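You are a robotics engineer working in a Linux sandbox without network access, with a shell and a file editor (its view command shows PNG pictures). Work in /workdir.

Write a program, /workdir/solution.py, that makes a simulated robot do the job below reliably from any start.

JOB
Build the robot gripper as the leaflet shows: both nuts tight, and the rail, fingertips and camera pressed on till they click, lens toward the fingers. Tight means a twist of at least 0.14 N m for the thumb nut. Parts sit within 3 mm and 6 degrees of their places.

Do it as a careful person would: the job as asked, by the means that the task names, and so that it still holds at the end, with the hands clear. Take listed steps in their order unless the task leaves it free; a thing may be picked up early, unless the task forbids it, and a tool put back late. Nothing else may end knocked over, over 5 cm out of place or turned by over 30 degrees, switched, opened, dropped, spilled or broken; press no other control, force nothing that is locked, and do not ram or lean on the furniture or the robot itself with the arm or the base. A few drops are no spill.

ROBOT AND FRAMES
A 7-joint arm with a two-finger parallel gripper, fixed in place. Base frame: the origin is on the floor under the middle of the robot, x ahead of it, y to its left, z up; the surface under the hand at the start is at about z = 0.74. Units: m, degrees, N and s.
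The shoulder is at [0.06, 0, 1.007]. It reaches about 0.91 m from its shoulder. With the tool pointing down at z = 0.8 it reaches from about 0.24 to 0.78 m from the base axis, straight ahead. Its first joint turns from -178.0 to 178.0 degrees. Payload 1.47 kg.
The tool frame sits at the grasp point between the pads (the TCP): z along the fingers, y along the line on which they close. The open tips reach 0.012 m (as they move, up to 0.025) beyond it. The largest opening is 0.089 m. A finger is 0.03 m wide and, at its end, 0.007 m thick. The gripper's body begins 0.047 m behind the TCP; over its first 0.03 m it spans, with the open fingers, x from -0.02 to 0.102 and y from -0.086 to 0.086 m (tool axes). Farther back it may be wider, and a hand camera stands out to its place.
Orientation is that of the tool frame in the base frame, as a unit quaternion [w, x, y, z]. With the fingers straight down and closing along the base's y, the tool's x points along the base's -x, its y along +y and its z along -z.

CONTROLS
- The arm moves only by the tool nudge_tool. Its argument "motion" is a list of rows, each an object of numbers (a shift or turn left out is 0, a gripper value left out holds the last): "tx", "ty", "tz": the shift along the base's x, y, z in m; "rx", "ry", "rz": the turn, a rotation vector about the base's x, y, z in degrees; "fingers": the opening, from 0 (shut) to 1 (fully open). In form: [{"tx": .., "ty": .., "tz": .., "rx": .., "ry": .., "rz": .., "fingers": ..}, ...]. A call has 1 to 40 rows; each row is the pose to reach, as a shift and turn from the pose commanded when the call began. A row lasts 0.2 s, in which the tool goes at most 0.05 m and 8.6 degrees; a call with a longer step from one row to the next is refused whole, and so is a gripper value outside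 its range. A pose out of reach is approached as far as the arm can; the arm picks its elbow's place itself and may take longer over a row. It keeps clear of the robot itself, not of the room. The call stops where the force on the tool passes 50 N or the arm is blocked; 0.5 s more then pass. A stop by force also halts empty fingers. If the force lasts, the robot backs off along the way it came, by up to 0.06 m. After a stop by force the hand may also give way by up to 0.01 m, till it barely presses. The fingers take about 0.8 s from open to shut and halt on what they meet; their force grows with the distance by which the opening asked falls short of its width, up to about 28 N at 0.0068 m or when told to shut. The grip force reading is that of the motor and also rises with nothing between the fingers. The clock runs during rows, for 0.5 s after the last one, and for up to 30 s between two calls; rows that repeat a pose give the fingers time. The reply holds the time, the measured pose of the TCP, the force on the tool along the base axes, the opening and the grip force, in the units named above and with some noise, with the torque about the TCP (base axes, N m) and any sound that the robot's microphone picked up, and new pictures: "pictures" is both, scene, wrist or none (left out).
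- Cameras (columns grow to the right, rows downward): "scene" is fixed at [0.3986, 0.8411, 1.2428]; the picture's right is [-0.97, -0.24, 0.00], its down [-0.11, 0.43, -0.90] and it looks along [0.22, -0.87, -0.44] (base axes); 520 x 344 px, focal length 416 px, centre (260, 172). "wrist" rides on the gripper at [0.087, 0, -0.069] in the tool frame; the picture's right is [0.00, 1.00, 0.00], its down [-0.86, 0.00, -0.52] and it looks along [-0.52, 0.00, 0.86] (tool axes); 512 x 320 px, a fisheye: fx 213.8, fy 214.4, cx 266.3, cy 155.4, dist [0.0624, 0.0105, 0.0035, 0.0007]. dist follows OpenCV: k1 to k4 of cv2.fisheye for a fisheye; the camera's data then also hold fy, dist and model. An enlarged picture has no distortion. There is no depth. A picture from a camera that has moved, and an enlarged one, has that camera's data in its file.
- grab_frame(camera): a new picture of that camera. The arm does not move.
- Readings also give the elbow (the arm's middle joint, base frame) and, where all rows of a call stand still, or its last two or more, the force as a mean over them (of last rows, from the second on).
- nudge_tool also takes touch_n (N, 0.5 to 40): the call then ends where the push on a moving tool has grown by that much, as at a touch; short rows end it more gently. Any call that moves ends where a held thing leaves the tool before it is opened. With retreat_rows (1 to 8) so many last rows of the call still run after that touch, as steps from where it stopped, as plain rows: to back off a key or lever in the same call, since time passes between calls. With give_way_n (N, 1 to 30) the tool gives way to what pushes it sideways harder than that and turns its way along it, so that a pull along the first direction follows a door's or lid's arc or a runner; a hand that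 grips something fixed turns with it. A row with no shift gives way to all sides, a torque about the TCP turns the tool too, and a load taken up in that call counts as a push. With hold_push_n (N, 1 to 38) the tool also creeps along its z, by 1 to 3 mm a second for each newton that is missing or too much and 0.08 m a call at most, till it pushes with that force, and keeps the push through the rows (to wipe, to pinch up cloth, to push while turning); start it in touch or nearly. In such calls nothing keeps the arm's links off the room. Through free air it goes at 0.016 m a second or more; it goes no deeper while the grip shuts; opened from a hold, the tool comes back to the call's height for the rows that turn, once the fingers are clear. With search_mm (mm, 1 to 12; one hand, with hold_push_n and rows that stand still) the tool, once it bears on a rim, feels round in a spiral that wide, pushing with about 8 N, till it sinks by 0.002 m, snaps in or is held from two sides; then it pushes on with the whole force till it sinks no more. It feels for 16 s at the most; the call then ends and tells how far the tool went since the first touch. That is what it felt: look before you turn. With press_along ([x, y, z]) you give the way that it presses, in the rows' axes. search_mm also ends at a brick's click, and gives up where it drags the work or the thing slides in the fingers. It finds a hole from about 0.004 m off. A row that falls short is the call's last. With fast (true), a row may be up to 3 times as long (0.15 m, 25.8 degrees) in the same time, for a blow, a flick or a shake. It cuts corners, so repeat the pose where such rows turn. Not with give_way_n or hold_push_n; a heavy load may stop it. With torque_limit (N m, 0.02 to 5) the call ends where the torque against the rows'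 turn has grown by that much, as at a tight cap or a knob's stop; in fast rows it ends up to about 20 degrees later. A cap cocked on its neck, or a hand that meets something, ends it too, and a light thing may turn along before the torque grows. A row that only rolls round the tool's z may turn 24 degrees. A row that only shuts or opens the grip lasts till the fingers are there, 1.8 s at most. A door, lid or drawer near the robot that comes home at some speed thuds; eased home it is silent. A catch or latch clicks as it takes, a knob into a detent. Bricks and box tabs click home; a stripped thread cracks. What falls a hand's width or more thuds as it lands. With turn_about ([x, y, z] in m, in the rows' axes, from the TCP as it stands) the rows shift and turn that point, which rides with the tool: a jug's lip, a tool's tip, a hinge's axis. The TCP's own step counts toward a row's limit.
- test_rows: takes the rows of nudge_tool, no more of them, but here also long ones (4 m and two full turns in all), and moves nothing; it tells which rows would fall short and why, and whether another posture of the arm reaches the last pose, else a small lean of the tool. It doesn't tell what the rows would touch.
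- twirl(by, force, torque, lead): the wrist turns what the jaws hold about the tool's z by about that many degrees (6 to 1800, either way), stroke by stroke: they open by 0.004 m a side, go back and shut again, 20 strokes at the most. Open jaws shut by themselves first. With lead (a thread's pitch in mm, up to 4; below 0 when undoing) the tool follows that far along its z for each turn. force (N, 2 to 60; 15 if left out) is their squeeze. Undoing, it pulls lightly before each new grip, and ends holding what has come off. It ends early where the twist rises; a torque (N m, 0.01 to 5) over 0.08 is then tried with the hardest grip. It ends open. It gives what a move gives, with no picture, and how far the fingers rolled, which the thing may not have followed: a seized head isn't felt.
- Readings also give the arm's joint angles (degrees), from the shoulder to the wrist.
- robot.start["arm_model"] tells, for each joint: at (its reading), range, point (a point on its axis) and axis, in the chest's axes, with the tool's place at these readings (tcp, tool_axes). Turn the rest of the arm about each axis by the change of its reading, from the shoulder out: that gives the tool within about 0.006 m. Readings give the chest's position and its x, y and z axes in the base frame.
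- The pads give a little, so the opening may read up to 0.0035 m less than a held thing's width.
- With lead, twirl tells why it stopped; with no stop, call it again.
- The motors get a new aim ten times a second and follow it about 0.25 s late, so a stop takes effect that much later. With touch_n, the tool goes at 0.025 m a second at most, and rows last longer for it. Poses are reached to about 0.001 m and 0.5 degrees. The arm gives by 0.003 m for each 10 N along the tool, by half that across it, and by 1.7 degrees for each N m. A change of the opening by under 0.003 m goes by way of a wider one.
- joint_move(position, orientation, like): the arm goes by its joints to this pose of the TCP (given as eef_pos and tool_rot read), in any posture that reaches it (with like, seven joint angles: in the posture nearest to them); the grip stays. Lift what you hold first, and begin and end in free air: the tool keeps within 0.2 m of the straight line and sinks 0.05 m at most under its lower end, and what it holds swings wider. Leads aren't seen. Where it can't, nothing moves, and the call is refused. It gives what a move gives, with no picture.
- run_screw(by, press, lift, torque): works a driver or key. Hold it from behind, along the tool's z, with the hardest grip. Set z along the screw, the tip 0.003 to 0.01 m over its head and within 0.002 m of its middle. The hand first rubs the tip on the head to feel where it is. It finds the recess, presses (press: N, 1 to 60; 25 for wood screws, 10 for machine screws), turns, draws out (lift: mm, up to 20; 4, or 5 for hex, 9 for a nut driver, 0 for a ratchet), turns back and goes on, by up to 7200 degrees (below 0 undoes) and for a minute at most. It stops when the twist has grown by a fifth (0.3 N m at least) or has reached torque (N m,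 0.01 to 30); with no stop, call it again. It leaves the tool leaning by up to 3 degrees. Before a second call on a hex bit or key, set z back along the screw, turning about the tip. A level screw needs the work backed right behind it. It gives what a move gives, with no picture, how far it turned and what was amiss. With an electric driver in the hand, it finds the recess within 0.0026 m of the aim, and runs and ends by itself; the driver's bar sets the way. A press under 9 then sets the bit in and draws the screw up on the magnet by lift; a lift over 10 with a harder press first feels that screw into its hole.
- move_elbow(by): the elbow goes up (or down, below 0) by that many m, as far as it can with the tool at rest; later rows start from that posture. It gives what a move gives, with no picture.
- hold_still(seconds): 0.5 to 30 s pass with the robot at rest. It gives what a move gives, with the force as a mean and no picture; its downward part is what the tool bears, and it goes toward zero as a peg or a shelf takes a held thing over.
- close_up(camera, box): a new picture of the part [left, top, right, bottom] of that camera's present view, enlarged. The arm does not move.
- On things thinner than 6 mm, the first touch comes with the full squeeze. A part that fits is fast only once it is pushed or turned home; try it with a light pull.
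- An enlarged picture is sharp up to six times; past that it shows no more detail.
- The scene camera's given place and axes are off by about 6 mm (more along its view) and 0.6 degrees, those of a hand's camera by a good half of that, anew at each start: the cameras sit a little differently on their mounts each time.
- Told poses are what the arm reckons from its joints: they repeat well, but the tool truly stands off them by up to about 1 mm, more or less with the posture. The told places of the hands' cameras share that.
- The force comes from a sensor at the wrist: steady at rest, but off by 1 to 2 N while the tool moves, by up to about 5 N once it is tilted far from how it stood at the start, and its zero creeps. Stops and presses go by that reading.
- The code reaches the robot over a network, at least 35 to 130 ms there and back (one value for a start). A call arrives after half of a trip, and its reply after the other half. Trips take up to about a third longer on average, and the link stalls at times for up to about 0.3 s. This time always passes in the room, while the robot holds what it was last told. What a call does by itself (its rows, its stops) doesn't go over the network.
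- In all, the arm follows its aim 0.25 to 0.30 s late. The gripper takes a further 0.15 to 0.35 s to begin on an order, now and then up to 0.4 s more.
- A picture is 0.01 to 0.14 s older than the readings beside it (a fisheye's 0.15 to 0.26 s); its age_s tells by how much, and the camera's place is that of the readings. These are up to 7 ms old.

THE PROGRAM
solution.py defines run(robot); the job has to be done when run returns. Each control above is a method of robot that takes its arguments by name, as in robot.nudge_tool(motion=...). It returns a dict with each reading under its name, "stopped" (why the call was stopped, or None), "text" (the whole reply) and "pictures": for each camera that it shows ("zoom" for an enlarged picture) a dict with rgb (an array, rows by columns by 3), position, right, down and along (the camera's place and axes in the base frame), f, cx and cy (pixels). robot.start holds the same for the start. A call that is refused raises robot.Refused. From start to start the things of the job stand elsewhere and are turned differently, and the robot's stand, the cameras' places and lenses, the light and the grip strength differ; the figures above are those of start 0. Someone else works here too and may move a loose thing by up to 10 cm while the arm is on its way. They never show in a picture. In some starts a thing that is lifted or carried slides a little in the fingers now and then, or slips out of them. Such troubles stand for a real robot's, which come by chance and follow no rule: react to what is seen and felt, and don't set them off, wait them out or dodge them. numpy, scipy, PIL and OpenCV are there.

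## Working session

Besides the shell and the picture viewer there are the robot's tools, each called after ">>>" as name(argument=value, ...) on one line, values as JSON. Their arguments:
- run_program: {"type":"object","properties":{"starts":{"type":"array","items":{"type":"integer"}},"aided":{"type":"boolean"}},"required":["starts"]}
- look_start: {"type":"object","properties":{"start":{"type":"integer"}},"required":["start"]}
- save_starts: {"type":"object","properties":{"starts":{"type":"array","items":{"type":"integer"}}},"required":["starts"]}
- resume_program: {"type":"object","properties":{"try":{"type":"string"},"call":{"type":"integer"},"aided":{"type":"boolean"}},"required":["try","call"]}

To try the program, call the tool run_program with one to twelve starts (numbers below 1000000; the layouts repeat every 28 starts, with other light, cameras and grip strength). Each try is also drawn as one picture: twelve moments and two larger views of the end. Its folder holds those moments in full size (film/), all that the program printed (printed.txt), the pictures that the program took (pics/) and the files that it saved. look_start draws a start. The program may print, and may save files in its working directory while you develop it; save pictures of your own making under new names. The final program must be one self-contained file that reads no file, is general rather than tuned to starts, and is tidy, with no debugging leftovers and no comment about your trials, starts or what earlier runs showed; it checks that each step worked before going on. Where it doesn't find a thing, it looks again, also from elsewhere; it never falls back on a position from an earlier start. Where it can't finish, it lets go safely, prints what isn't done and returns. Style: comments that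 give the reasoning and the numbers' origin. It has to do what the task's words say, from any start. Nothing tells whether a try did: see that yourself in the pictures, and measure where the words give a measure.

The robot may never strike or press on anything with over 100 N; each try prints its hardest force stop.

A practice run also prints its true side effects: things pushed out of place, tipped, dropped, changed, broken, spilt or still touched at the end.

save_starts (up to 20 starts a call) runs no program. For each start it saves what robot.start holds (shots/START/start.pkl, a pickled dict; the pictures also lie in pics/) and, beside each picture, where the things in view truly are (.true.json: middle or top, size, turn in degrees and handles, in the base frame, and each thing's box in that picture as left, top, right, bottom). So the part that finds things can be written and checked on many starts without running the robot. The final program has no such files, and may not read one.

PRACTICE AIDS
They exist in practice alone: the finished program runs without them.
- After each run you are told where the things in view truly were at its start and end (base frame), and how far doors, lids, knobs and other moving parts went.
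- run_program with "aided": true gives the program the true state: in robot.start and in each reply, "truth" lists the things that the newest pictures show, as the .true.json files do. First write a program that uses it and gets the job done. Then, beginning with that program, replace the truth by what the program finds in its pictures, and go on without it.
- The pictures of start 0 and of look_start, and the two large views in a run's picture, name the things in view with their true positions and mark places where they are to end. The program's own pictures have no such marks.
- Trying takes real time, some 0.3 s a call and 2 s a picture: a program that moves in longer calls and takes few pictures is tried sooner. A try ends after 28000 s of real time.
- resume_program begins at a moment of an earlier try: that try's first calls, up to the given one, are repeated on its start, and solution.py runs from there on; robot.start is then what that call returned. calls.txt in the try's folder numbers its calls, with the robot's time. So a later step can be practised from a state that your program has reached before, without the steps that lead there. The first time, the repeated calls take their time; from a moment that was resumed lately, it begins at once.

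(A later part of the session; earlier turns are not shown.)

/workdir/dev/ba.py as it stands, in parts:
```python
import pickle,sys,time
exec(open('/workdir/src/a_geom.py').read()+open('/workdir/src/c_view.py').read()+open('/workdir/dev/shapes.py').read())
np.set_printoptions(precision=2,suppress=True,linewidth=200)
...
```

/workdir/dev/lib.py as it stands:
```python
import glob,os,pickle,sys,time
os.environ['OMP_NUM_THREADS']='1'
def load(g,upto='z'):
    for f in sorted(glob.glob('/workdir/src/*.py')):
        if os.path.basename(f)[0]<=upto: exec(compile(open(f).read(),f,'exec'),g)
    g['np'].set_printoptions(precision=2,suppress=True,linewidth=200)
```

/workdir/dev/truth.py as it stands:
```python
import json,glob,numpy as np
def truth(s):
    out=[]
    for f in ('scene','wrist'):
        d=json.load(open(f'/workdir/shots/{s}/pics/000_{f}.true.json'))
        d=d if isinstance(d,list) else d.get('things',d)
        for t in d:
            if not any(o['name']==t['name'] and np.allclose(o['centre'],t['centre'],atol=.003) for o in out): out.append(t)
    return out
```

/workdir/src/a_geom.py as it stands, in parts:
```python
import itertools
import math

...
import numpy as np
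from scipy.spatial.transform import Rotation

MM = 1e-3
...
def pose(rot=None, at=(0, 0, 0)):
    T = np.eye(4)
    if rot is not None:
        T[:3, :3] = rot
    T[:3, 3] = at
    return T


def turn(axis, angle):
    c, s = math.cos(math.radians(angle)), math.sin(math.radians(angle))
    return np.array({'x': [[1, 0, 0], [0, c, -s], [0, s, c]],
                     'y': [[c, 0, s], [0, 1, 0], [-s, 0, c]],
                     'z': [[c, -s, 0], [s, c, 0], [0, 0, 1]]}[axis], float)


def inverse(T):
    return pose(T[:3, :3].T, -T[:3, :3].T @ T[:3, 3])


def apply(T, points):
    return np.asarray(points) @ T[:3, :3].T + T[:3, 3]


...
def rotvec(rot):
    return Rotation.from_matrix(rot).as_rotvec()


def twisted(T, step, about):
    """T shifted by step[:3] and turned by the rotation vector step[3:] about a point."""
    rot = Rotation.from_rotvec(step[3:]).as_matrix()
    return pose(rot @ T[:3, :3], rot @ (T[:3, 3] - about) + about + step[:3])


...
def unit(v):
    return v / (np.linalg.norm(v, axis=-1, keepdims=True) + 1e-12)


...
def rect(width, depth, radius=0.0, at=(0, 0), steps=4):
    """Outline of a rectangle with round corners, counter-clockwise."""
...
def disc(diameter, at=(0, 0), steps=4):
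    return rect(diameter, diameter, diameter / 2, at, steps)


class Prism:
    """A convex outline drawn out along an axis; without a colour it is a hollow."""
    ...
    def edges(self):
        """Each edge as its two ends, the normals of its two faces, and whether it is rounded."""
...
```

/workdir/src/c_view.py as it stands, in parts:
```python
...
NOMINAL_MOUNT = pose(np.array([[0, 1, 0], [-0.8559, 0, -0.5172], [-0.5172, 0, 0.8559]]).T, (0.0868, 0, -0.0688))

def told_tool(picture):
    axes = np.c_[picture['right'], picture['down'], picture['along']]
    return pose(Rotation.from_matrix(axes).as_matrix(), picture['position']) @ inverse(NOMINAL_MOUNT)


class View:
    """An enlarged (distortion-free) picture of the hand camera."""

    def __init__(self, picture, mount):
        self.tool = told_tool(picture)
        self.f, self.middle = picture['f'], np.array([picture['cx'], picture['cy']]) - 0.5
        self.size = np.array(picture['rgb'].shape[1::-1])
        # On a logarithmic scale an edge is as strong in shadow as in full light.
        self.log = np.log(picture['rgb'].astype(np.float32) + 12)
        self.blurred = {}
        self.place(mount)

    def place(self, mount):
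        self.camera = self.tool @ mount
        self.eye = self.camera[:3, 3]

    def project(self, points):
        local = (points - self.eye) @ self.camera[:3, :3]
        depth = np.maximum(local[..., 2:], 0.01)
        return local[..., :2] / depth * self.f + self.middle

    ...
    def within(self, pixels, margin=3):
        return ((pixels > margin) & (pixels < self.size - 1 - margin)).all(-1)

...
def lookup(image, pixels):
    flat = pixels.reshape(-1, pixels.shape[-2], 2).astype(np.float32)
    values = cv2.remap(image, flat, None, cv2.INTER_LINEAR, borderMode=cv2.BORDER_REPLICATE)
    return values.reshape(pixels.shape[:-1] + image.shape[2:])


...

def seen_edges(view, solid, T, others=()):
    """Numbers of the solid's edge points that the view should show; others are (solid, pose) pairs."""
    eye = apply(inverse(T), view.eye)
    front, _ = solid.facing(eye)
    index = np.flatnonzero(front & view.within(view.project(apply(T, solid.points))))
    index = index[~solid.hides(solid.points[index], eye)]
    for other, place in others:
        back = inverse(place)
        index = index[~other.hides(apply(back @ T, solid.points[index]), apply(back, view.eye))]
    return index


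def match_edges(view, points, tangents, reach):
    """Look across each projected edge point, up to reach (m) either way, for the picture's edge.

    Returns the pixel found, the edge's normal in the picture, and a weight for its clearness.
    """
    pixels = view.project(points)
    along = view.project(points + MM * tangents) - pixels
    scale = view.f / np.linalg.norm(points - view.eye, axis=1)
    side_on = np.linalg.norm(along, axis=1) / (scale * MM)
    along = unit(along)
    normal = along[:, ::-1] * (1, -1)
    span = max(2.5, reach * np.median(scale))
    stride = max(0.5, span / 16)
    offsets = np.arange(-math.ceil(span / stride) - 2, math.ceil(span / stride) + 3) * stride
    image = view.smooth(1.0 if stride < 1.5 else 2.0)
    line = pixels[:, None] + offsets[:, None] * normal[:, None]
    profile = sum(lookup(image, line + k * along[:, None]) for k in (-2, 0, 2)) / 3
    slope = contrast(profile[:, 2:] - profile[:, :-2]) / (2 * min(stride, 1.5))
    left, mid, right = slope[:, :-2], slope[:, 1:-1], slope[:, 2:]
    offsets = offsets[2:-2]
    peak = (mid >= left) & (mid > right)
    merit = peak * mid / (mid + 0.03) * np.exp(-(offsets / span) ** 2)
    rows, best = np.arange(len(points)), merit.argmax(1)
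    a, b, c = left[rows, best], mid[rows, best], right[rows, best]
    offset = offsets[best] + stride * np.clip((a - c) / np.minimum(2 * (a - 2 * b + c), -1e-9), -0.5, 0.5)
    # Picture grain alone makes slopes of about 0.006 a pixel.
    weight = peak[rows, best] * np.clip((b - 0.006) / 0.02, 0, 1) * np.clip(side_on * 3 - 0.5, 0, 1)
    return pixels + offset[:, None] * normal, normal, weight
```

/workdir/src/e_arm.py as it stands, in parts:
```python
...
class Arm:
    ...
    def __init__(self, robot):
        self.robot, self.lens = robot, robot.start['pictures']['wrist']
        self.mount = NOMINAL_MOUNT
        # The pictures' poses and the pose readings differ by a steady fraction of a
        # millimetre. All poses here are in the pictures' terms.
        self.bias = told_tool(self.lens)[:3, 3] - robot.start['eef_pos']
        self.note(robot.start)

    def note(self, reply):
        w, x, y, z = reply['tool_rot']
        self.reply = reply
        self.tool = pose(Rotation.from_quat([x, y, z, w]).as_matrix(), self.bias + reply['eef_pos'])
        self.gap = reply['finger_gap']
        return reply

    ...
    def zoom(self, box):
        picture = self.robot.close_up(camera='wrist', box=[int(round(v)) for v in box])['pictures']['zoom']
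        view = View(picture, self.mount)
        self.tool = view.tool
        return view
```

```bash
cd /workdir
cat >> src/c_view.py <<'E'


Fit = collections.namedtuple('Fit', 'motion share count spread')


def fit(views, group, frame, doubt, reaches, others=()):
    """Move a rigid group of (solid, pose) pairs till its edges lie on those of the pictures.

    doubt says how far the group may be off, along (mm) and about (degrees) the axes of frame.
    reaches (mm) say how far each round looks for the edges. Returns the motion, the share and the
    number of edge points that the pictures bear out, and the doubt that is left.
    """
    about, axes = frame[:3, 3], np.kron(np.eye(2), frame[:3, :3])
    units = np.repeat([MM, math.radians(1)], 3)
    prior = axes @ np.diag((np.array(doubt) * units) ** -2.0) @ axes.T
    motion, total, since = np.eye(4), np.zeros(6), math.inf
    size = max(np.linalg.norm(apply(T, solid.centre) - about) + solid.radius for solid, T in group)
    for reach in np.array(reaches) * MM:
        if since > 2 * MM:
            seen, since = [seen_edges(view, group, motion, others) for view in views], 0
        normal, slope, borne, count = prior.copy(), -prior @ total, 0, 0
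        for view, (points, tangents, worth) in zip(views, seen):
            if len(points) < 4:
                continue
            points = apply(motion, points)
            off, across, weight = match_edges(view, points, tangents @ motion[:3, :3].T, reach)
            pixel = np.linalg.norm(points - view.eye, axis=1) / view.f
            borne += worth @ ((np.abs(off) < np.maximum(0.4 * MM, pixel)) * np.minimum(1, 2 * weight))
            count += worth.sum()
            # An edge is found to about 0.1 mm, but neighbours err alike, so a picture counts as 60 points.
            weight = weight / (1 + (off / np.maximum(0.4 * reach, pixel)) ** 2) ** 2
            weight *= min(1, 60 / len(points)) / np.maximum(0.1 * MM, 0.4 * pixel) ** 2
            rows = np.c_[across, np.cross(points - about, across)]
            normal += rows.T @ (rows * weight[:, None])
            slope += rows.T @ (weight * off)
        step = np.linalg.solve(normal, slope)
        motion, total, about = twisted(motion, step, about), total + step, about + step[:3]
        since += np.linalg.norm(step[:3]) + size * np.linalg.norm(step[3:])
    spread = np.sqrt(np.diag(axes.T @ np.linalg.inv(normal) @ axes)) / units
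    return Fit(motion, borne / max(count, 1), borne, spread)
E
python - <<'E'
import re
p='/workdir/src/c_view.py'; s=open(p).read()
a=s.index('def seen_edges'); b=s.index('def match_edges')
s=s[:a]+'''def seen_edges(view, group, motion, others):
    """The edge points of a moved group that the view should show, with their directions and worth.

    The points are given as they stood before the motion. An outline is worth more than an edge
    between two faces of one colour, which the light may hide.
    """
    placed = [(solid, motion @ T) for solid, T in group]
    rows = []
    for (solid, T), (_, before) in zip(placed, group):
        front, outline = solid.facing(apply(inverse(T), view.eye))
        front &= view.within(view.project(apply(T, solid.points)))
        rows.append(np.c_[apply(before, solid.points[front]), solid.tangents[front] @ before[:3, :3].T,
                          np.where(outline[front], 1.0, 0.4)])
    rows = np.vstack(rows)
    for solid, T in [*placed, *others]:
        back = inverse(T)
        rows = rows[~solid.hides(apply(back @ motion, rows[:, :3]), apply(back, view.eye))]
    return rows[:, :3], rows[:, 3:6], rows[:, 6]


'''+s[b:]
s=s.replace('''    Returns the pixel found, the edge's normal in the picture, and a weight for its clearness.
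''','''    Returns how far off it lies (m), along which direction in space, and a weight for its clearness.
''')
s=s.replace('''    return pixels + offset[:, None] * normal, normal, weight''','''    across = np.c_[normal, -(normal * (pixels - view.middle)).sum(1) / view.f] @ view.camera[:3, :3].T
    depth = (points - view.eye) @ view.camera[:3, 2]
    return offset * depth / view.f / np.linalg.norm(across, axis=1), unit(across), weight''')
open(p,'w').write(s)
p='/workdir/src/a_geom.py'; s=open(p).read()
s=s.replace('import itertools\n','import collections\nimport functools\nimport itertools\n').replace('from scipy.spatial.transform','from scipy.spatial import ConvexHull\nfrom scipy.spatial.transform')
open(p,'w').write(s)
E
cat > src/b_parts.py <<'E'


# ---------------------------------------------------------------------------
# The kit. Sizes are in mm, measured in enlarged pictures. Each part's frame has
# its origin in the middle of its underside and stands as in the leaflet, with
# x along the rail and y toward the camera post.
# ---------------------------------------------------------------------------

def at(x=0.0, y=0.0, z=0.0, yaw=0.0):
    return pose(turn('z', yaw), np.array([x, y, z]) * MM)


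class Grip:
    """Two opposite faces to hold: the axis across them, and the box (mm) that they bound."""

    def __init__(self, axis, x, y, z, cost=0.0):
        box = np.array([(-v, v) if np.isscalar(v) else v for v in (x, y, z)]) * MM
        # In the grip's frame, as in the tool's, the fingers close along y.
        rot = {'x': turn('z', 90), 'y': np.eye(3), 'z': turn('x', 90)}[axis]
        self.frame, self.cost = pose(rot, box.mean(1)), cost
        self.size = np.abs(rot.T @ np.ptp(box, axis=1))


class Kind(Solid):
    """A kind of part. Its twins are the turns that leave it the same; lies is how it is laid out."""

    def __init__(self, name, prisms, grips=(), twins=(), lies=np.eye(3), **options):
        super().__init__(prisms, **options)
        self.name, self.grips, self.twins, self.lies = name, grips, [np.eye(4), *twins], lies


HALF_TURN = [at(yaw=180)]
SIDES = (1, -1)

FOOT = Kind('foot', [
    Prism(rect(169.8, 110, 9.8), 0, 13.8, 'slate'),
    *(Prism(disc(6, (62 * s, 0)), 13.8, 29.2, 'pin') for s in SIDES)], twins=HALF_TURN, spacing=2.5)
HOUSING = Kind('housing', [
    Prism(rect(149.65, 25.8, 12.9, steps=6), 0, 5.75, 'blue'),
    Prism(rect(49.75, 46.7, 2.8), 0, 35.75, 'blue'),
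    Prism(rect(25.9, 43.9, 1, (0, 31.95)), 0, 23.7, 'blue'),
    Prism(rect(28.8, 34.7), 6, 35.75),
    Prism(rect(16.6, 12.4, 0, (0, 44)), 6, 23.7),
    *(Prism(disc(6.9, (62 * s, 0)), 0, 5.75) for s in SIDES)],
    [Grip('x', 24.9, 20, (8, 35.7)), Grip('y', 22, 23.4, (25, 35.7), 0.3), Grip('x', 13, (25, 53), (0, 23.7), 1),
     Grip('y', (28, 62), 12.9, (0, 5.7), 2), Grip('y', (-62, -28), 12.9, (0, 5.7), 2)], spacing=2)
NUT = Kind('nut', [
    Prism(disc(21.5, steps=6), 3.6, 13.5, 'brass'),
    Prism(disc(16.3, steps=6), 0, 3.6, 'brass'),
    Prism(disc(6.7), 0, 13.5)],
    [Grip('y', 2, 10.9, (3.6, 13.5)), Grip('z', 6, 6, (0, 13.7), 0.5)],
    [at(yaw=a) for a in range(15, 360, 15)])
SERVO = Kind('servo', [
    Prism(rect(28, 34), 0, 39.6, 'black'),
    Prism(rect(6.1, 10), 39.6, 52, 'brass')],
    [Grip('x', 14, 17, (0, 39.6)), Grip('y', 14, 17, (0, 39.6))], HALF_TURN)
RAIL = Kind('rail', [
    Prism(rect(183.75, 47.2, 2.9), 0, 9.55, 'steel'),
    *(Prism(rect(61.8, 47.2, 3.1, (60.98 * s, 0)), 9.55, 15.5, 'steel') for s in SIDES),
    Prism(rect(171.1, 31), 9.55, 15.5),
    Prism(rect(28.75, 34.7), 0, 9.55)],
    [Grip('y', 28, 23.6, (0, 9.5)), Grip('y', (33, 88), 23.6, (0, 15.5), 2), Grip('y', (-88, -33), 23.6, (0, 15.5), 2)],
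    HALF_TURN, spacing=2.5)
CRANK = Kind('crank', [
    Prism(rect(17.8, 53.9, 8.9, steps=5), 0, 9.5, 'red'),
    Prism(rect(6.5, 10.45), 0, 9.5),
    *(Prism(disc(5, (0, 18 * s)), 9.5, 19.9, 'pin') for s in SIDES)],
    [Grip('x', 8.9, 18, (0, 9.5)), Grip('y', 2, 27, (0, 9.5), 1)], HALF_TURN)
SLIDER = Kind('slider', [
    Prism(rect(48, 30.1, 2), 0, 9.75, 'white'),
    Prism(rect(28, 30.1, 2, (10, 0)), 9.75, 27.75, 'white'),
    Prism(rect(14.6, 20.5, 0, (10, 0)), 10, 27.75),
    Prism(disc(5, (-16, 8)), 9.75, 20.1, 'pin')],
    [Grip('y', (-2, 22), 15, (0, 27.7)), Grip('x', (-4, 24), 13, (11, 27.7), 0.5), Grip('x', 24, 13, (0, 9.7), 0.5),
     Grip('z', (-2, 22), 14, (0, 27.8), 0.5)])
LINK = Kind('link', [
    Prism(rect(59, 12.9, 6.45, steps=5), 0, 7.6, 'yellow'),
    *(Prism(disc(6.15, (23 * s, 0)), 0, 7.6) for s in SIDES)],
    [Grip('y', 23, 6.45, (0, 7.6)), Grip('x', 29.5, 2, (0, 7.6), 1)],
    HALF_TURN + [pose(turn(axis, 180), (0, 0, 7.6 * MM)) for axis in 'xy'])
FINGER = Kind('finger', [
    Prism([(-10.5, 17.9), (10.8, 17.9), (10.6, 38.7), (-4.5, 65.1), (-21.9, 65.1), (-21.4, 56.6)],
          -9.9, 9.9, 'orange', 'y'),
    Prism(rect(14, 19.8), 0, 17.9, 'orange'),
    Prism(rect(8.1, 14, 0, (-13, 0)), 65.1, 83, 'orange')],
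    [Grip('x', (-17, -9), 7, (66, 83)), Grip('x', 7, 9.9, (0, 17), 0.3), Grip('y', (-13, 3), 9.9, (30, 62))],
    lies=turn('x', 90))
FINGERTIP = Kind('fingertip', [Prism(rect(17.8, 23.9, 2.1), 0, 31.5, 'black')],
                 [Grip('x', 8.9, 10, (0, 31.5)), Grip('y', 7, 12, (0, 31.5)), Grip('z', 8, 11, (0, 31.5), 0.5)],
                 HALF_TURN)
POST = Kind('post', [
    Prism(rect(16, 12), 0, 49.5, 'green'),
    Prism([(-6, 49.5), (6, 49.5), (20, 81.5), (8, 81.5)], -8, 8, 'green', 'x'),
    Prism(rect(10, 8.1, 0, (0, 14)), 81.5, 92.6, 'green')],
    [Grip('x', 8, (6, 15), (66, 81)), Grip('x', 8, 6, (22, 49), 0.3), Grip('x', 5, (10, 18), (82.5, 93), 0.6),
     Grip('y', 5, (10, 18), (82.5, 93), 0.8), Grip('y', 8, 6, (10, 46), 0.8)])
CAMERA = Kind('camera', [
    Prism(rect(41.6, 24, 4), 0, 30.1, 'grey'),
    Prism(disc(17.7, (0, 17.6)), -17.8, -12, 'black', 'y')],
    [Grip('x', 20.8, 8, (0, 30)), Grip('y', 7, (-17.8, 12), (11, 24), 1.5), Grip('z', 18, 10, (0, 30.1), 0.5)])

# What stands on the table besides: the post's rack, and the leaflet, which leans back from its lower edge.
RACK = Kind('rack', [
    Prism(rect(200, 60, 4), 0, 22, 'wood'),
    *(Prism(rect(15, 21, 0, (x, 0)), 4, 22) for x in (-52, 12))], spacing=2.5)
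LEAFLET = Kind('leaflet', [Prism([(0, 0), (4, 0), (154, 264), (150, 266)], -200, 200, 'paper', 'x')],
               spacing=6, voxel=2)
E
cat > dev/t_fit.py <<'E'
from lib import *; load(globals(),'c')
from truth import truth
NAMES={'mounting foot':FOOT,'palm housing':HOUSING,'servo motor':SERVO,'servo crank':CRANK,'finger slider':SLIDER,'drive link':LINK,'gripper finger':FINGER,'camera post':POST,'thumb nut':NUT,'slide rail':RAIL,'rubber fingertip':FINGERTIP,'wrist camera':CAMERA}
def true_pose(t):
    k=NAMES[t['name']]; R=turn('z',t['yaw'])@k.lies; T=pose(R,np.array(t['centre'])-R@k.centre)
    T[2,3]+=t['foot_top_z'][0]-apply(T,k.corners)[:,2].min(); return k,T
def draw(im,v,group,others=(),col=(255,0,255)):
    for u in v.project(seen_edges(v,group,np.eye(4),others)[0]): cv2.circle(im,tuple((u*16).astype(int)),10,col,-1,cv2.LINE_AA,4)
def img(pic): return (255*(pic['rgb'][:,:,::-1]/255.)**.7).astype(np.uint8).copy()
def sheet(ims,n=4,f='/tmp/a.png'):
    ims=list(ims)
    while len(ims)%n: ims.append(np.zeros_like(ims[0]))
    cv2.imwrite(f,np.vstack([np.hstack(ims[j:j+n]) for j in range(0,len(ims),n)]))
E
cat > src/d_hand.py <<'E'


# ---------------------------------------------------------------------------
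# The hand: its shape in the tool frame (mm), and the camera's true place on it
# ---------------------------------------------------------------------------

FULL_GAP = 0.089


def tip_reach(gap):
    """How far the fingers end beyond the TCP. They swing on 55 mm links, from 25 mm shut to 12 mm open."""
    return (math.sqrt(55 ** 2 - (gap / MM / 2 - 9) ** 2) - 29.8) * MM


def hand_boxes(gap):
    """The fingers and the rest of the hand, as two lists of boxes (x, y and z ranges in mm)."""
    g, tip = gap / MM / 2, tip_reach(gap) / MM
    knuckle = 58 + 0.62 * g
    fingers = [((-16, 16), (g, g + 7), (tip - 20, tip)), ((-15, 15), (g, g + 13), (tip - 48, tip - 18))]
    linkage = [((-18, 18), (g + 2, g + 33), (tip - 70, tip - 42)), ((-9, 9), (g + 20, knuckle), (-90, -32 - 0.4 * g))]
    fingers, linkage = ([(x, sorted(np.multiply(y, s)), z) for x, y, z in boxes for s in SIDES]
                        for boxes in (fingers, linkage))
    body = [((-25, 25), (-52, 52), (-80, -47)), ((-38, 38), (-52, 52), (-150, -80)), ((-59, -35), (-25, 25), (-127, -76)),
            ((69, 108), (-15, 15), (-99, -57)), ((35, 75), (-6, 6), (-125, -85)), ((-46, 46), (-62, 62), (-215, -150))]
    return fingers, linkage + body


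class Boxes:
    """Boxes that stand in for a solid where only its shadow on the view matters."""

    def __init__(self, boxes):
        self.low, self.high = np.moveaxis(np.array(boxes, float) * MM, -1, 0)

    def hides(self, points, eye):
        way = (eye - points)[:, None] + 1e-9
        a, b = (self.low - points[:, None]) / way, (self.high - points[:, None]) / way
        return (np.maximum(np.minimum(a, b).max(-1), 0) < np.minimum(np.maximum(a, b).min(-1), 1)).any(1)


def hand_shadow(gap):
    """What of the hand stands before its own camera, made 1 mm fatter but for the pads' faces."""
    fingers, rest = hand_boxes(gap)
    return Boxes([np.add(box, ((-1, 1), np.multiply((-0.3, 1) if box[1][0] >= 0 else (-1, 0.3), 1), (0, 0.5)))
                  for box in fingers + rest[:2]] + [rest[4]])


class FingerOutline:
    """The straight stretches of the open fingers' outline, as the hand camera sees them."""
    # From and to, for one finger: x, y from the pad's face, and z from the tip.
    LINES = (((-14.45, 0, -37), (-14.45, 0, -7)), ((-10, 0, -0.87), (10, 0, -0.87)),
             ((15.06, 2.8, -0.85), (15.06, 6.2, -0.85)), ((16.28, 6.81, -15), (16.28, 6.81, -6)))

    def __init__(self, gap):
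        ends = np.array(self.LINES) * MM + (0, gap / 2, tip_reach(gap))
        ends = np.vstack([ends * (1, s, 1) for s in SIDES])
        self.points = np.vstack([np.linspace(a, b, 10) for a, b in ends])
        self.tangents = np.repeat(unit(ends[:, 1] - ends[:, 0]), 10, 0)
        self.centre, self.radius = np.zeros(3), gap

    def facing(self, eye):
        return np.ones((2, len(self.points)), bool)

    def hides(self, points, eye):
        return np.zeros(len(points), bool)


def mount_from_fingers(views, gap):
    """The camera's true place on the tool, and how well the pictures bear it out."""
    for view in views:
        # Black-on-black edges within a finger must not distract from its outline.
        view.log = np.maximum(view.log, np.percentile(view.log, 20) + 0.25)
        view.tool = np.eye(4)
        view.place(NOMINAL_MOUNT)
    fits = [fit(views, [(FingerOutline(gap), np.eye(4))], NOMINAL_MOUNT, (4, 4, 4, 0.6, 0.6, 0.6),
                (reach, reach, 4, 3, 2, 1.5, 1, 0.6, 0.5, 0.5)) for reach in (5, 8, 12)]
    best = max(fits, key=lambda f: f.share)
    return inverse(best.motion) @ NOMINAL_MOUNT, best.share
E
sed -i '/^FULL_GAP/d' src/e_arm.py
cat > dev/t_cal.py <<'E'
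from t_fit import *; load(globals(),'d')
import t_fit
for s in (13,9,1,26):
    L=pickle.load(open(f'/workdir/runs/009_start{s}/log.pkl','rb'))
    F=[l for l in L if l['tag']=='fingers']; t0=time.time()
    M,sh=mount_from_fingers([View(l['pic'],NOMINAL_MOUNT) for l in F],F[0]['gap']); E=inverse(NOMINAL_MOUNT)@M
    print(s,E[:3,3]/MM,np.degrees(rotvec(E[:3,:3])),round(sh,2),round(time.time()-t0,2))
    V=[View(l['pic'],M) for l in L if l['tag']=='survey']
    for t in truth(s):
        k,T=true_pose(t); t0=time.time()
        row=''
        for v in V:
            if not v.within(v.project(apply(T,k.corners))).all(): continue
            f=fit([v],[(k,T)],pose(None,apply(T,k.centre)),(5,5,.3,.1,.1,5),(4,3,2,1,1,1),[(hand_shadow(.089),v.tool)])
            row+=f" | {(apply(f.motion@T,k.centre)-apply(T,k.centre))/MM} {np.degrees(rotvec(f.motion[:3,:3]))[2]:.1f} {f.share:.2f}"
        print('  ',k.name,row)
E
cd dev; python t_cal.py
```

```text
13 [ 1.12  3.46 -2.59] [-0.22  0.46  0.04] 0.99 0.05
   foot 
   housing  | [-0.38  1.19 -0.  ] -0.0 0.86
   servo  | [-0.86  0.83 -0.04] -0.0 0.66
   crank  | [-0.64  0.84 -0.09] -0.0 0.90
   slider  | [0.23 1.32 0.06] 0.7 0.81
   link  | [-0.59  0.29 -0.05] 0.2 0.92 | [-0.1   0.5  -0.11] 0.3 0.80
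   finger  | [-0.5   0.74 -0.04] 0.4 0.82
   slider  | [-0.57  0.37 -0.08] -0.5 0.94
   link  | [-0.81  0.83 -0.08] -0.3 0.79 | [-0.77  1.24 -0.25] -0.1 0.97
   finger  | [-1.43  0.35 -0.01] -0.4 0.87 | [-0.87  0.47  0.02] -0.2 0.74
   post  | [-0.09  0.41 -0.04] -0.2 0.63
   nut  | [-0.46  0.52 -0.11] -1.3 0.69 | [-0.67  0.51 -0.19] 0.0 0.90
   rail  | [-0.1   1.17  0.13] -0.2 0.84
   fingertip  | [-1.15  0.72 -0.17] -0.6 1.00
   fingertip  | [-0.94  0.91 -0.16] 0.5 0.99 | [-0.94  0.89 -0.1 ] -0.2 0.99
   camera  | [-0.42  0.33  0.  ] -0.1 0.73 | [-0.68  1.25 -0.  ] -0.3 0.96
9 [-1.05 -0.2   1.49] [ 0.11  0.25 -0.23] 0.96 0.05
   foot  | [ 0.47 -0.97  0.46] 0.2 0.92
   housing  | [ 0.95  0.18 -0.31] -0.4 0.90 | [ 1.07 -0.55 -0.2 ] -0.4 0.93
   servo 
   crank  | [ 0.44  0.34 -0.16] 0.4 0.67 | [ 0.11 -0.73 -0.17] 0.7 0.89
   slider  | [ 0.67 -1.06 -0.11] -0.1 0.88
   link  | [-0.98 -2.6  -0.13] -0.6 0.78
   finger  | [ 1.12 -0.86  0.06] 0.2 0.78
   slider  | [ 0.65 -1.03  0.01] 0.2 0.81 | [ 0.78 -0.72 -0.06] 0.4 0.92
   link  | [ 0.99 -0.46 -0.19] -0.4 0.82 | [-0.3  -1.13 -0.21] -0.9 0.71
   finger 
   post  | [ 0.08 -0.18 -0.15] 0.6 0.58
   nut  | [ 0.07  1.38 -0.12] -0.3 0.70 | [ 0.44  0.27 -0.13] 0.4 0.59
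   nut  | [-0.14 -0.33 -0.09] 0.4 0.61
   rail  | [ 0.95 -0.4  -0.31] -0.3 0.81
   fingertip  | [-0.31 -0.76 -0.03] -0.3 0.67
   fingertip  | [ 1.01 -0.25 -0.24] -0.3 0.98 | [ 0.09 -1.07 -0.21] -0.1 0.90
1 [2.65 0.19 4.62] [-0.04 -0.46 -0.53] 0.99 0.04
   foot 
   housing  | [ 0.55 -0.34  0.09] -0.3 0.94
   servo  | [-0.57 -0.79 -0.03] -0.4 0.53
   crank  | [-0.84 -0.09 -0.11] 0.5 0.83 | [-0.76 -0.96 -0.08] 0.6 0.94
   slider  | [ 0.14  0.05 -0.12] 0.3 0.93 | [ 0.18 -0.74 -0.07] 0.3 0.86
   link 
   finger  | [-0.03 -0.15 -0.1 ] -0.0 0.85 | [ 0.73 -1.09  0.09] -0.4 0.92
   slider  | [ 0.74 -0.05 -0.03] 0.2 0.90
   link  | [-0.25 -0.38  0.07] -0.5 0.92
   finger  | [ 0.91 -0.99  0.05] -0.3 0.77
   post  | [ 0.36  0.06 -0.21] 0.3 0.71
   nut  | [-0.17  0.34 -0.06] -2.3 0.72
   nut  | [ 0.56 -0.21 -0.12] 2.7 0.57
   rail 
   fingertip  | [ 0.32 -0.4  -0.02] -0.3 0.81
   fingertip 
26 [ 0.34  0.96 -8.14] [-0.04 -0.13  0.36] 0.99 0.04
   foot 
   housing  | [-1.2  -0.08 -0.57] 0.0 0.92
   servo  | [-0.02  0.82 -0.39] -0.8 0.92 | [-0.09 -0.36 -0.38] -1.6 0.88
   crank  | [ 0.44  1.93 -0.17] -0.2 0.86 | [ 0.28 -0.5  -0.01] 2.2 0.52
   slider  | [-1.18 -0.19 -0.3 ] -0.0 0.92 | [-0.54  2.28 -0.31] -0.6 0.74
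   link  | [-1.09  0.16 -0.18] 0.0 0.79
   finger  | [-1.07  0.19  0.  ] -0.3 0.69
   slider  | [-1.2   1.92 -0.26] -0.7 0.84
   link  | [ 0.06  1.43 -0.14] 0.7 0.63 | [-0.43 -0.62 -0.11] -0.0 0.82
   finger  | [-1.75 -0.21  0.11] -0.2 0.65 | [-1.56  1.51  0.13] -0.1 0.77
   post 
   nut  | [-0.33  1.29  0.01] -0.4 0.47
   nut  | [-0.75  0.05  0.01] -1.0 0.28 | [-0.37 -1.63 -0.14] -2.5 0.61
   rail  | [-1.33  0.26 -0.06] 0.1 0.59
   fingertip  | [-1.97  1.2  -0.16] 0.2 0.58 | [-0.99  3.08 -0.04] -5.2 0.70
   fingertip  | [ 0.2   1.3  -0.22] 0.4 0.93 | [-2.5   1.54 -0.26] 0.1 1.00
```

```bash
cd /workdir/dev && python - <<'E'
from lib import *; load(globals(),'d')
def tool(r):
    w,x,y,z=r['tool_rot']; return pose(Rotation.from_quat([x,y,z,w]).as_matrix(),r['eef_pos'])
def cam(p): return pose(Rotation.from_matrix(np.c_[p['right'],p['down'],p['along']]).as_matrix(),p['position'])
for s in range(0,28,2):
    r=pickle.load(open(f'/workdir/shots/{s}/start.pkl','rb')); p=r['pictures']['wrist']
    M=inverse(tool(r))@cam(p); print(s,M[:3,3]/MM,np.degrees(rotvec(NOMINAL_MOUNT[:3,:3].T@M[:3,:3])),p['f'],p['cx'],p['cy'],p['rgb'].shape,r['finger_gap'],r['eef_pos'])
L=pickle.load(open('/workdir/runs/007_start13/log.pkl','rb'))
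for l in L[::6]:
    M=inverse(tool(l['r']))@cam(l['pic']); print(M[:3,3]/MM,np.degrees(rotvec(NOMINAL_MOUNT[:3,:3].T@M[:3,:3])),l['r']['tool_rot'])
print(L[0]['pic']['position'],L[0]['pic']['right'], L[0]['pic'].keys())
E
```

```text
0 [ 87.5  -0.1 -68.5] [-0.06  0.06 -0.01] 213.8 266.3 155.4 (320, 512, 3) 0.0889 [0.4198, 0.1618, 1.0108]
2 [ 85.73  -0.6  -67.13] [-0.03  0.02 -0.  ] 213.8 266.3 155.4 (320, 512, 3) 0.0889 [0.4138, -0.1386, 1.0785]
4 [ 87.1    0.47 -68.6 ] [-0.03 -0.13  0.04] 213.8 266.3 155.4 (320, 512, 3) 0.0888 [0.4765, -0.1935, 1.0506]
6 [ 87.5  -0.6 -68.8] [-0.03  0.01  0.03] 213.8 266.3 155.4 (320, 512, 3) 0.0887 [0.2715, 0.3851, 0.9835]
8 [ 87.1  -0.7 -68.6] [-0.02  0.06 -0.07] 213.8 266.3 155.4 (320, 512, 3) 0.0887 [0.3938, -0.244, 1.0487]
10 [ 87.5   0.3 -68.9] [ 0.03  0.07 -0.05] 213.8 266.3 155.4 (320, 512, 3) 0.0889 [0.4419, 0.0476, 1.0252]
12 [ 86.17  -0.69 -68.37] [ 0.11 -0.01 -0.01] 213.8 266.3 155.4 (320, 512, 3) 0.0888 [0.3998, 0.3543, 1.0551]
14 [ 85.7   -0.37 -68.5 ] [-0.08 -0.01 -0.02] 213.8 266.3 155.4 (320, 512, 3) 0.0888 [0.3161, 0.2938, 1.0268]
16 [ 86.5   0.7 -68.6] [ 0.05 -0.04 -0.04] 213.8 266.3 155.4 (320, 512, 3) 0.0887 [0.3842, 0.1754, 1.0764]
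18 [ 87.   -0.9 -68.4] [-0.11 -0.02 -0.03] 213.8 266.3 155.4 (320, 512, 3) 0.0888 [0.4138, 0.3375, 1.0598]
20 [ 87.7   0.3 -68.6] [ 0.   -0.07  0.08] 213.8 266.3 155.4 (320, 512, 3) 0.0887 [0.4132, 0.1022, 1.0225]
22 [ 86.5  -1.  -68.1] [-0.04  0.03 -0.11] 213.8 266.3 155.4 (320, 512, 3) 0.0888 [0.3912, 0.1368, 1.0894]
24 [ 87.4    0.07 -68.7 ] [-0.09  0.03  0.12] 213.8 266.3 155.4 (320, 512, 3) 0.0888 [0.3314, 0.3185, 1.0502]
26 [ 85.3    0.27 -64.9 ] [-0.04  0.05  0.01] 213.8 266.3 155.4 (320, 512, 3) 0.0888 [0.1627, -0.3221, 0.9948]
[ 86.31  -0.36 -68.74] [-0.03 -0.03  0.01] [-0.022, 0.96, 0.082, 0.268]
[ 86.2   -0.48 -68.9 ] [0.02 0.06 0.07] [-0.024, 0.976, -0.181, -0.118]
[ 87.27   0.34 -68.64] [-0.02 -0.   -0.01] [0.155, 0.313, 0.936, -0.051]
[ 86.66   0.31 -68.61] [ 0.09 -0.02  0.05] [0.154, -0.328, 0.931, 0.055]
[ 87.23   0.63 -68.93] [ 0.04 -0.07  0.08] [0.206, 0.029, 0.978, -0.005]
[ 86.61  -0.67 -68.89] [-0.03 -0.04  0.14] [-0.065, 0.936, 0.226, 0.261]
[ 86.5   -0.72 -68.68] [-0.05 -0.09  0.09] [-0.019, 0.978, -0.174, -0.117]
[ 87.28  -0.29 -69.05] [ 0.02 -0.02  0.04] [0.124, 0.643, 0.749, -0.106]
[ 86.89   0.56 -68.63] [ 0.04 -0.03  0.03] [0.205, -0.123, 0.971, 0.024]
[ 85.5   -0.57 -69.27] [ 0.06 -0.03 -0.02] [0.054, 0.944, -0.193, 0.263]
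[0.41 0.06 0.96] [ 0.17 -0.99  0.  ] dict_keys(['position', 'right', 'down', 'along', 'f', 'cx', 'cy', 'age_s', 'rgb'])
```

```bash
cd /workdir/dev && cat > /tmp/t.py <<'E'
import sys; sys.path.insert(0,'/workdir/dev')
from t_fit import *; load(globals(),'d')
s=26
L=pickle.load(open(f'/workdir/runs/009_start{s}/log.pkl','rb'))
F=[l for l in L if l['tag']=='fingers']
FV=[View(l['pic'],NOMINAL_MOUNT) for l in F]
M,sh=mount_from_fingers(FV,F[0]['gap'])
ims=[]
for l in L[:8]:
    v=View(l['pic'],M); im=img(l['pic'])
    if l['tag']=='fingers': draw(im,v,[(FingerOutline(l['gap']),v.tool)])
    else: draw(im,v,[true_pose(t) for t in truth(s)],[(hand_shadow(.089),v.tool)])
    ims.append(im)
sheet(ims)
E
python /tmp/t.py; cat ../runs/009_start26/printed.txt | head -22
```

```text
0 True 6.0 [-0.6  0.3 -0. ] 0.11 [-14.0, 29.9, 37.5, 86.2, -23.0, 52.6, 13.2]
    [-3.5 -0.5 -0.7]
1 True 8.1 [ 3.6 -0.6  0.5] 0.05 [-27.8, 24.8, 30.3, 91.1, -16.5, 49.9, 9.8]
    [-3.5  0.1 -0.5]
2 True 10.3 [3.4 0.3 0.7] 0.25 [-38.7, 27.9, 23.9, 85.1, -14.5, 51.8, 8.4]
    [-3.2  0.6 -0.6]
3 True 12.3 [ 3.1 -0.3  0.8] 0.34 [-50.0, 27.3, 20.1, 85.2, -12.0, 51.5, 7.3]
    [-3.2  0.8 -0.6]
4 True 15.0 [ 3.1 -1.2  0.4] 0.46 [-67.2, 26.0, 7.7, 85.9, -5.0, 50.2, 2.8]
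    [-3.1  1.2 -0.5]
5 True 16.8 [ 3.3 -0.1  0.7] 0.25 [-65.4, 5.2, 14.8, 114.2, -2.4, 42.9, 1.8]
    [-3.   0.7 -0.5]
6 True 19.0 [ 2.7 -1.5  0.4] 0.48 [-54.3, -26.4, 19.2, 144.3, 13.1, 43.0, -9.7]
    [-3.   0.6 -0.5]
7 True 21.1 [3.8 0.1 1. ] 0.39 [-30.9, -46.0, 22.8, 154.8, 23.2, 53.0, -18.6]
    [-3.7  0.  -0.5]
8 True 23.1 [ 3.1 -0.3  0.8] 0.33 [-13.3, -40.3, 34.9, 148.7, 31.9, 50.9, -24.8]
    [-3.5 -0.8 -0.9]
err [3.5 0.1 0.9] [0.27 0.18 0.13] 25.9
err [ 0.4  0.9 -0.1] [-0.25 -0.06  0.13] 26.7
err [ 0.2 -0.4 -0.4] [ 0.16  0.2  -0.46] 27.5
err [-0.1  0.1  0.1] [-0.25 -0.06  0.13] 28.3
```

View /tmp/a.png

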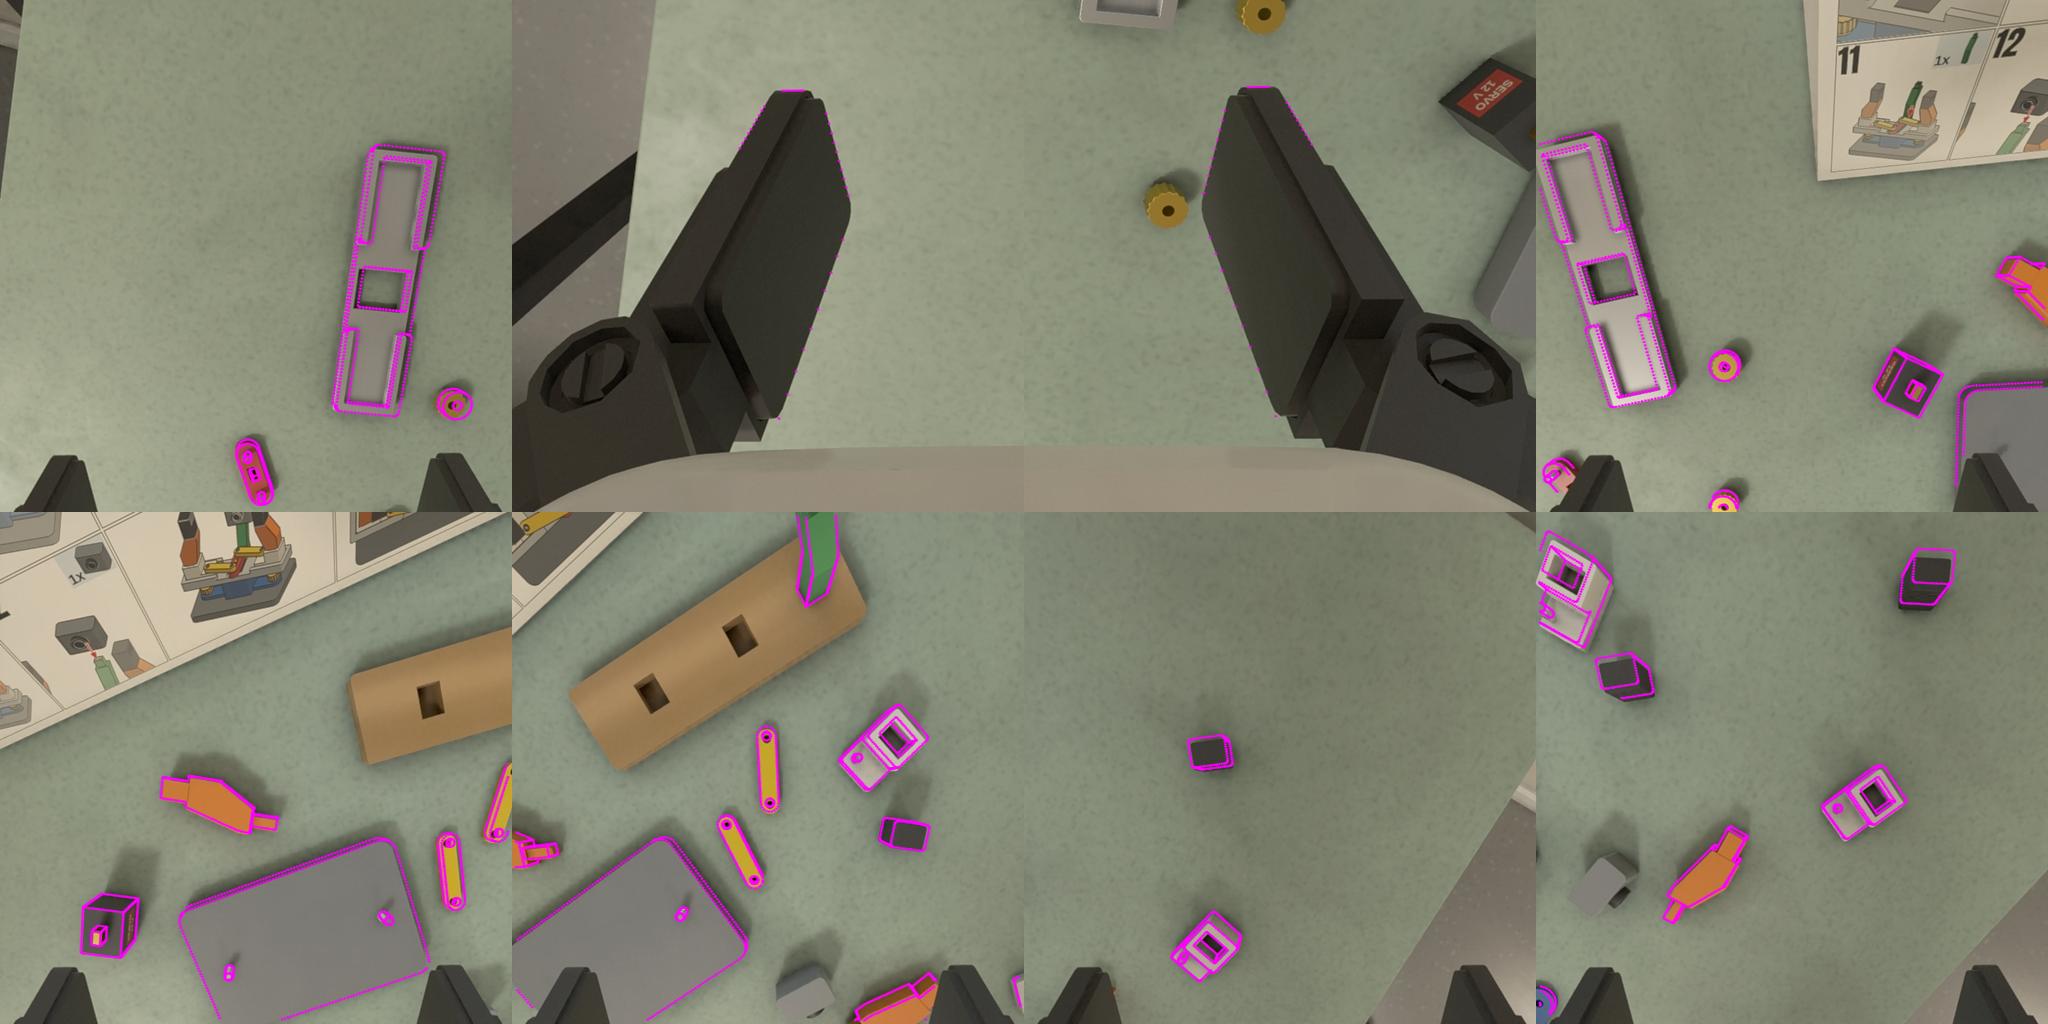

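```bash
cd /workdir
python - <<'E'
p='/workdir/src/c_view.py'; s=open(p).read()
a=s.index('def told_tool'); b=s.index('        self.f, self.middle')
s=s[:a]+'''class View:
    """An enlarged (distortion-free) picture of the hand camera, taken with the TCP at a given place."""

    def __init__(self, picture, tcp, mount):
        # A picture's axes are given to more places than the tool's own reading.
        axes = Rotation.from_matrix(np.c_[picture['right'], picture['down'], picture['along']]).as_matrix()
        self.tool = pose(axes @ NOMINAL_MOUNT[:3, :3].T, tcp)
'''+s[b:]
open(p,'w').write(s)
p='/workdir/src/e_arm.py'; s=open(p).read()
a=s.index("        # The pictures' poses and"); b=s.index("        self.note(robot.start)")
s=s[:a]+s[b:]
s=s.replace("self.bias + reply['eef_pos']","reply['eef_pos']").replace("View(picture, self.mount)","View(picture, self.tool[:3, 3], self.mount)")
open(p,'w').write(s)
E
cat > dev/t_fit.py <<'E'
from lib import *; load(globals(),os.environ.get('UPTO','z'))
from truth import truth
NAMES={'mounting foot':FOOT,'palm housing':HOUSING,'servo motor':SERVO,'servo crank':CRANK,'finger slider':SLIDER,'drive link':LINK,'gripper finger':FINGER,'camera post':POST,'thumb nut':NUT,'slide rail':RAIL,'rubber fingertip':FINGERTIP,'wrist camera':CAMERA}
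def true_pose(t):
    k=NAMES[t['name']]; R=turn('z',t['yaw'])@k.lies; T=pose(R,np.array(t['centre'])-R@k.centre)
    T[2,3]+=t['foot_top_z'][0]-apply(T,k.corners)[:,2].min(); return k,T
def draw(im,v,group,others=(),col=(255,0,255),r=10):
    if group:
        for u in v.project(seen_edges(v,group,np.eye(4),others)[0]): cv2.circle(im,tuple((u*16).astype(int)),r,col,-1,cv2.LINE_AA,4)
def img(pic): return (255*(pic['rgb'][:,:,::-1]/255.)**.7).astype(np.uint8).copy()
def sheet(ims,n=4,f='/tmp/a.png',scale=1):
    ims=list(ims)
    while len(ims)%n: ims.append(np.zeros_like(ims[0]))
    im=np.vstack([np.hstack(ims[j:j+n]) for j in range(0,len(ims),n)])
    cv2.imwrite(f,cv2.resize(im,None,fx=scale,fy=scale,interpolation=cv2.INTER_AREA))
def survey_log(s):
    L=pickle.load(open(glob.glob(f'/workdir/runs/0??_start{s}/log.pkl')[-1] if s not in(13,9,1,26) else f'/workdir/runs/009_start{s}/log.pkl','rb'))
    for l in L:
        if 'tcp' not in l:
            p=l['pic']; A=np.c_[p['right'],p['down'],p['along']]
            l['tcp']=p['position']-A@NOMINAL_MOUNT[:3,:3].T@NOMINAL_MOUNT[:3,3]-(0.0042*p['along'] if s==26 else 0)
    F=[l for l in L if l['tag']=='fingers']
    M,sh=mount_from_fingers([View(l['pic'],l['tcp'],NOMINAL_MOUNT) for l in F],F[0]['gap'])
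    L=[l for l in L if l['tag']=='survey']
    return L,[View(l['pic'],l['tcp'],M) for l in L]
E
cat > /tmp/t.py <<'E'
import sys; sys.path.insert(0,'/workdir/dev')
from t_fit import *
L,V=survey_log(26)
for t in truth(26)[:8]:
    k,T=true_pose(t); row=''
    for v in V:
        if not v.within(v.project(apply(T,k.corners))).all(): continue
        f=fit([v],[(k,T)],pose(None,apply(T,k.centre)),(5,5,.3,.1,.1,5),(4,3,2,1,1,1),[(hand_shadow(.089),v.tool)])
        row+=f" | {(apply(f.motion@T,k.centre)-apply(T,k.centre))/MM} {np.degrees(rotvec(f.motion[:3,:3]))[2]:.1f} {f.share:.2f}"
    print('  ',k.name,row)
# top-down mosaics about the post at rack height
ims=[]
for s in (13,1,26,9):
    L,V=survey_log(s); k,T=[true_pose(t) for t in truth(s) if t['name']=='camera post'][0]
    x,y=np.meshgrid(np.arange(-560,80,.5),np.arange(120,-50,-.5)); P=apply(T,np.stack([x*MM,y*MM,0*x],-1)); P[...,2]=0.74
    best=np.full(x.shape,9.);out=np.zeros(x.shape+(3,),np.uint8)
    for l,v in zip(L,V):
        u=v.project(P); d=np.where(v.within(u)&(u[...,1]<440),np.linalg.norm(P[...,:2]-v.eye[:2],axis=-1),99); m=d<best
        out[m]=lookup(img(l['pic']),u)[m]; best=np.minimum(best,d)
    for X in range(-550,80,50): cv2.putText(out,str(X),(int((X+560)*2),12),0,.4,(0,0,255)); cv2.line(out,(int((X+560)*2),14),(int((X+560)*2),24),(0,0,255))
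    ims.append(out)
sheet(ims,1)
E
python /tmp/t.py
```

```text
   foot 
   housing  | [0.05 0.37 0.03] 0.1 0.95
   servo  | [ 0.02 -0.17 -0.16] -0.7 0.93 | [ 0.18  0.99 -0.14] -0.8 0.90
   crank  | [-0.42  1.81 -0.13] 0.3 0.90 | [-1.22  0.63 -0.03] 0.2 0.91
   slider  | [-0.81  0.51 -0.08] -0.2 0.91 | [-0.5   1.34 -0.03] -0.5 0.75
   link  | [-0.48 -0.26 -0.14] 0.1 0.86
   finger  | [-0.11  0.25  0.21] -0.5 0.71
   slider  | [-0.72  0.38 -0.07] -0.6 0.85
```

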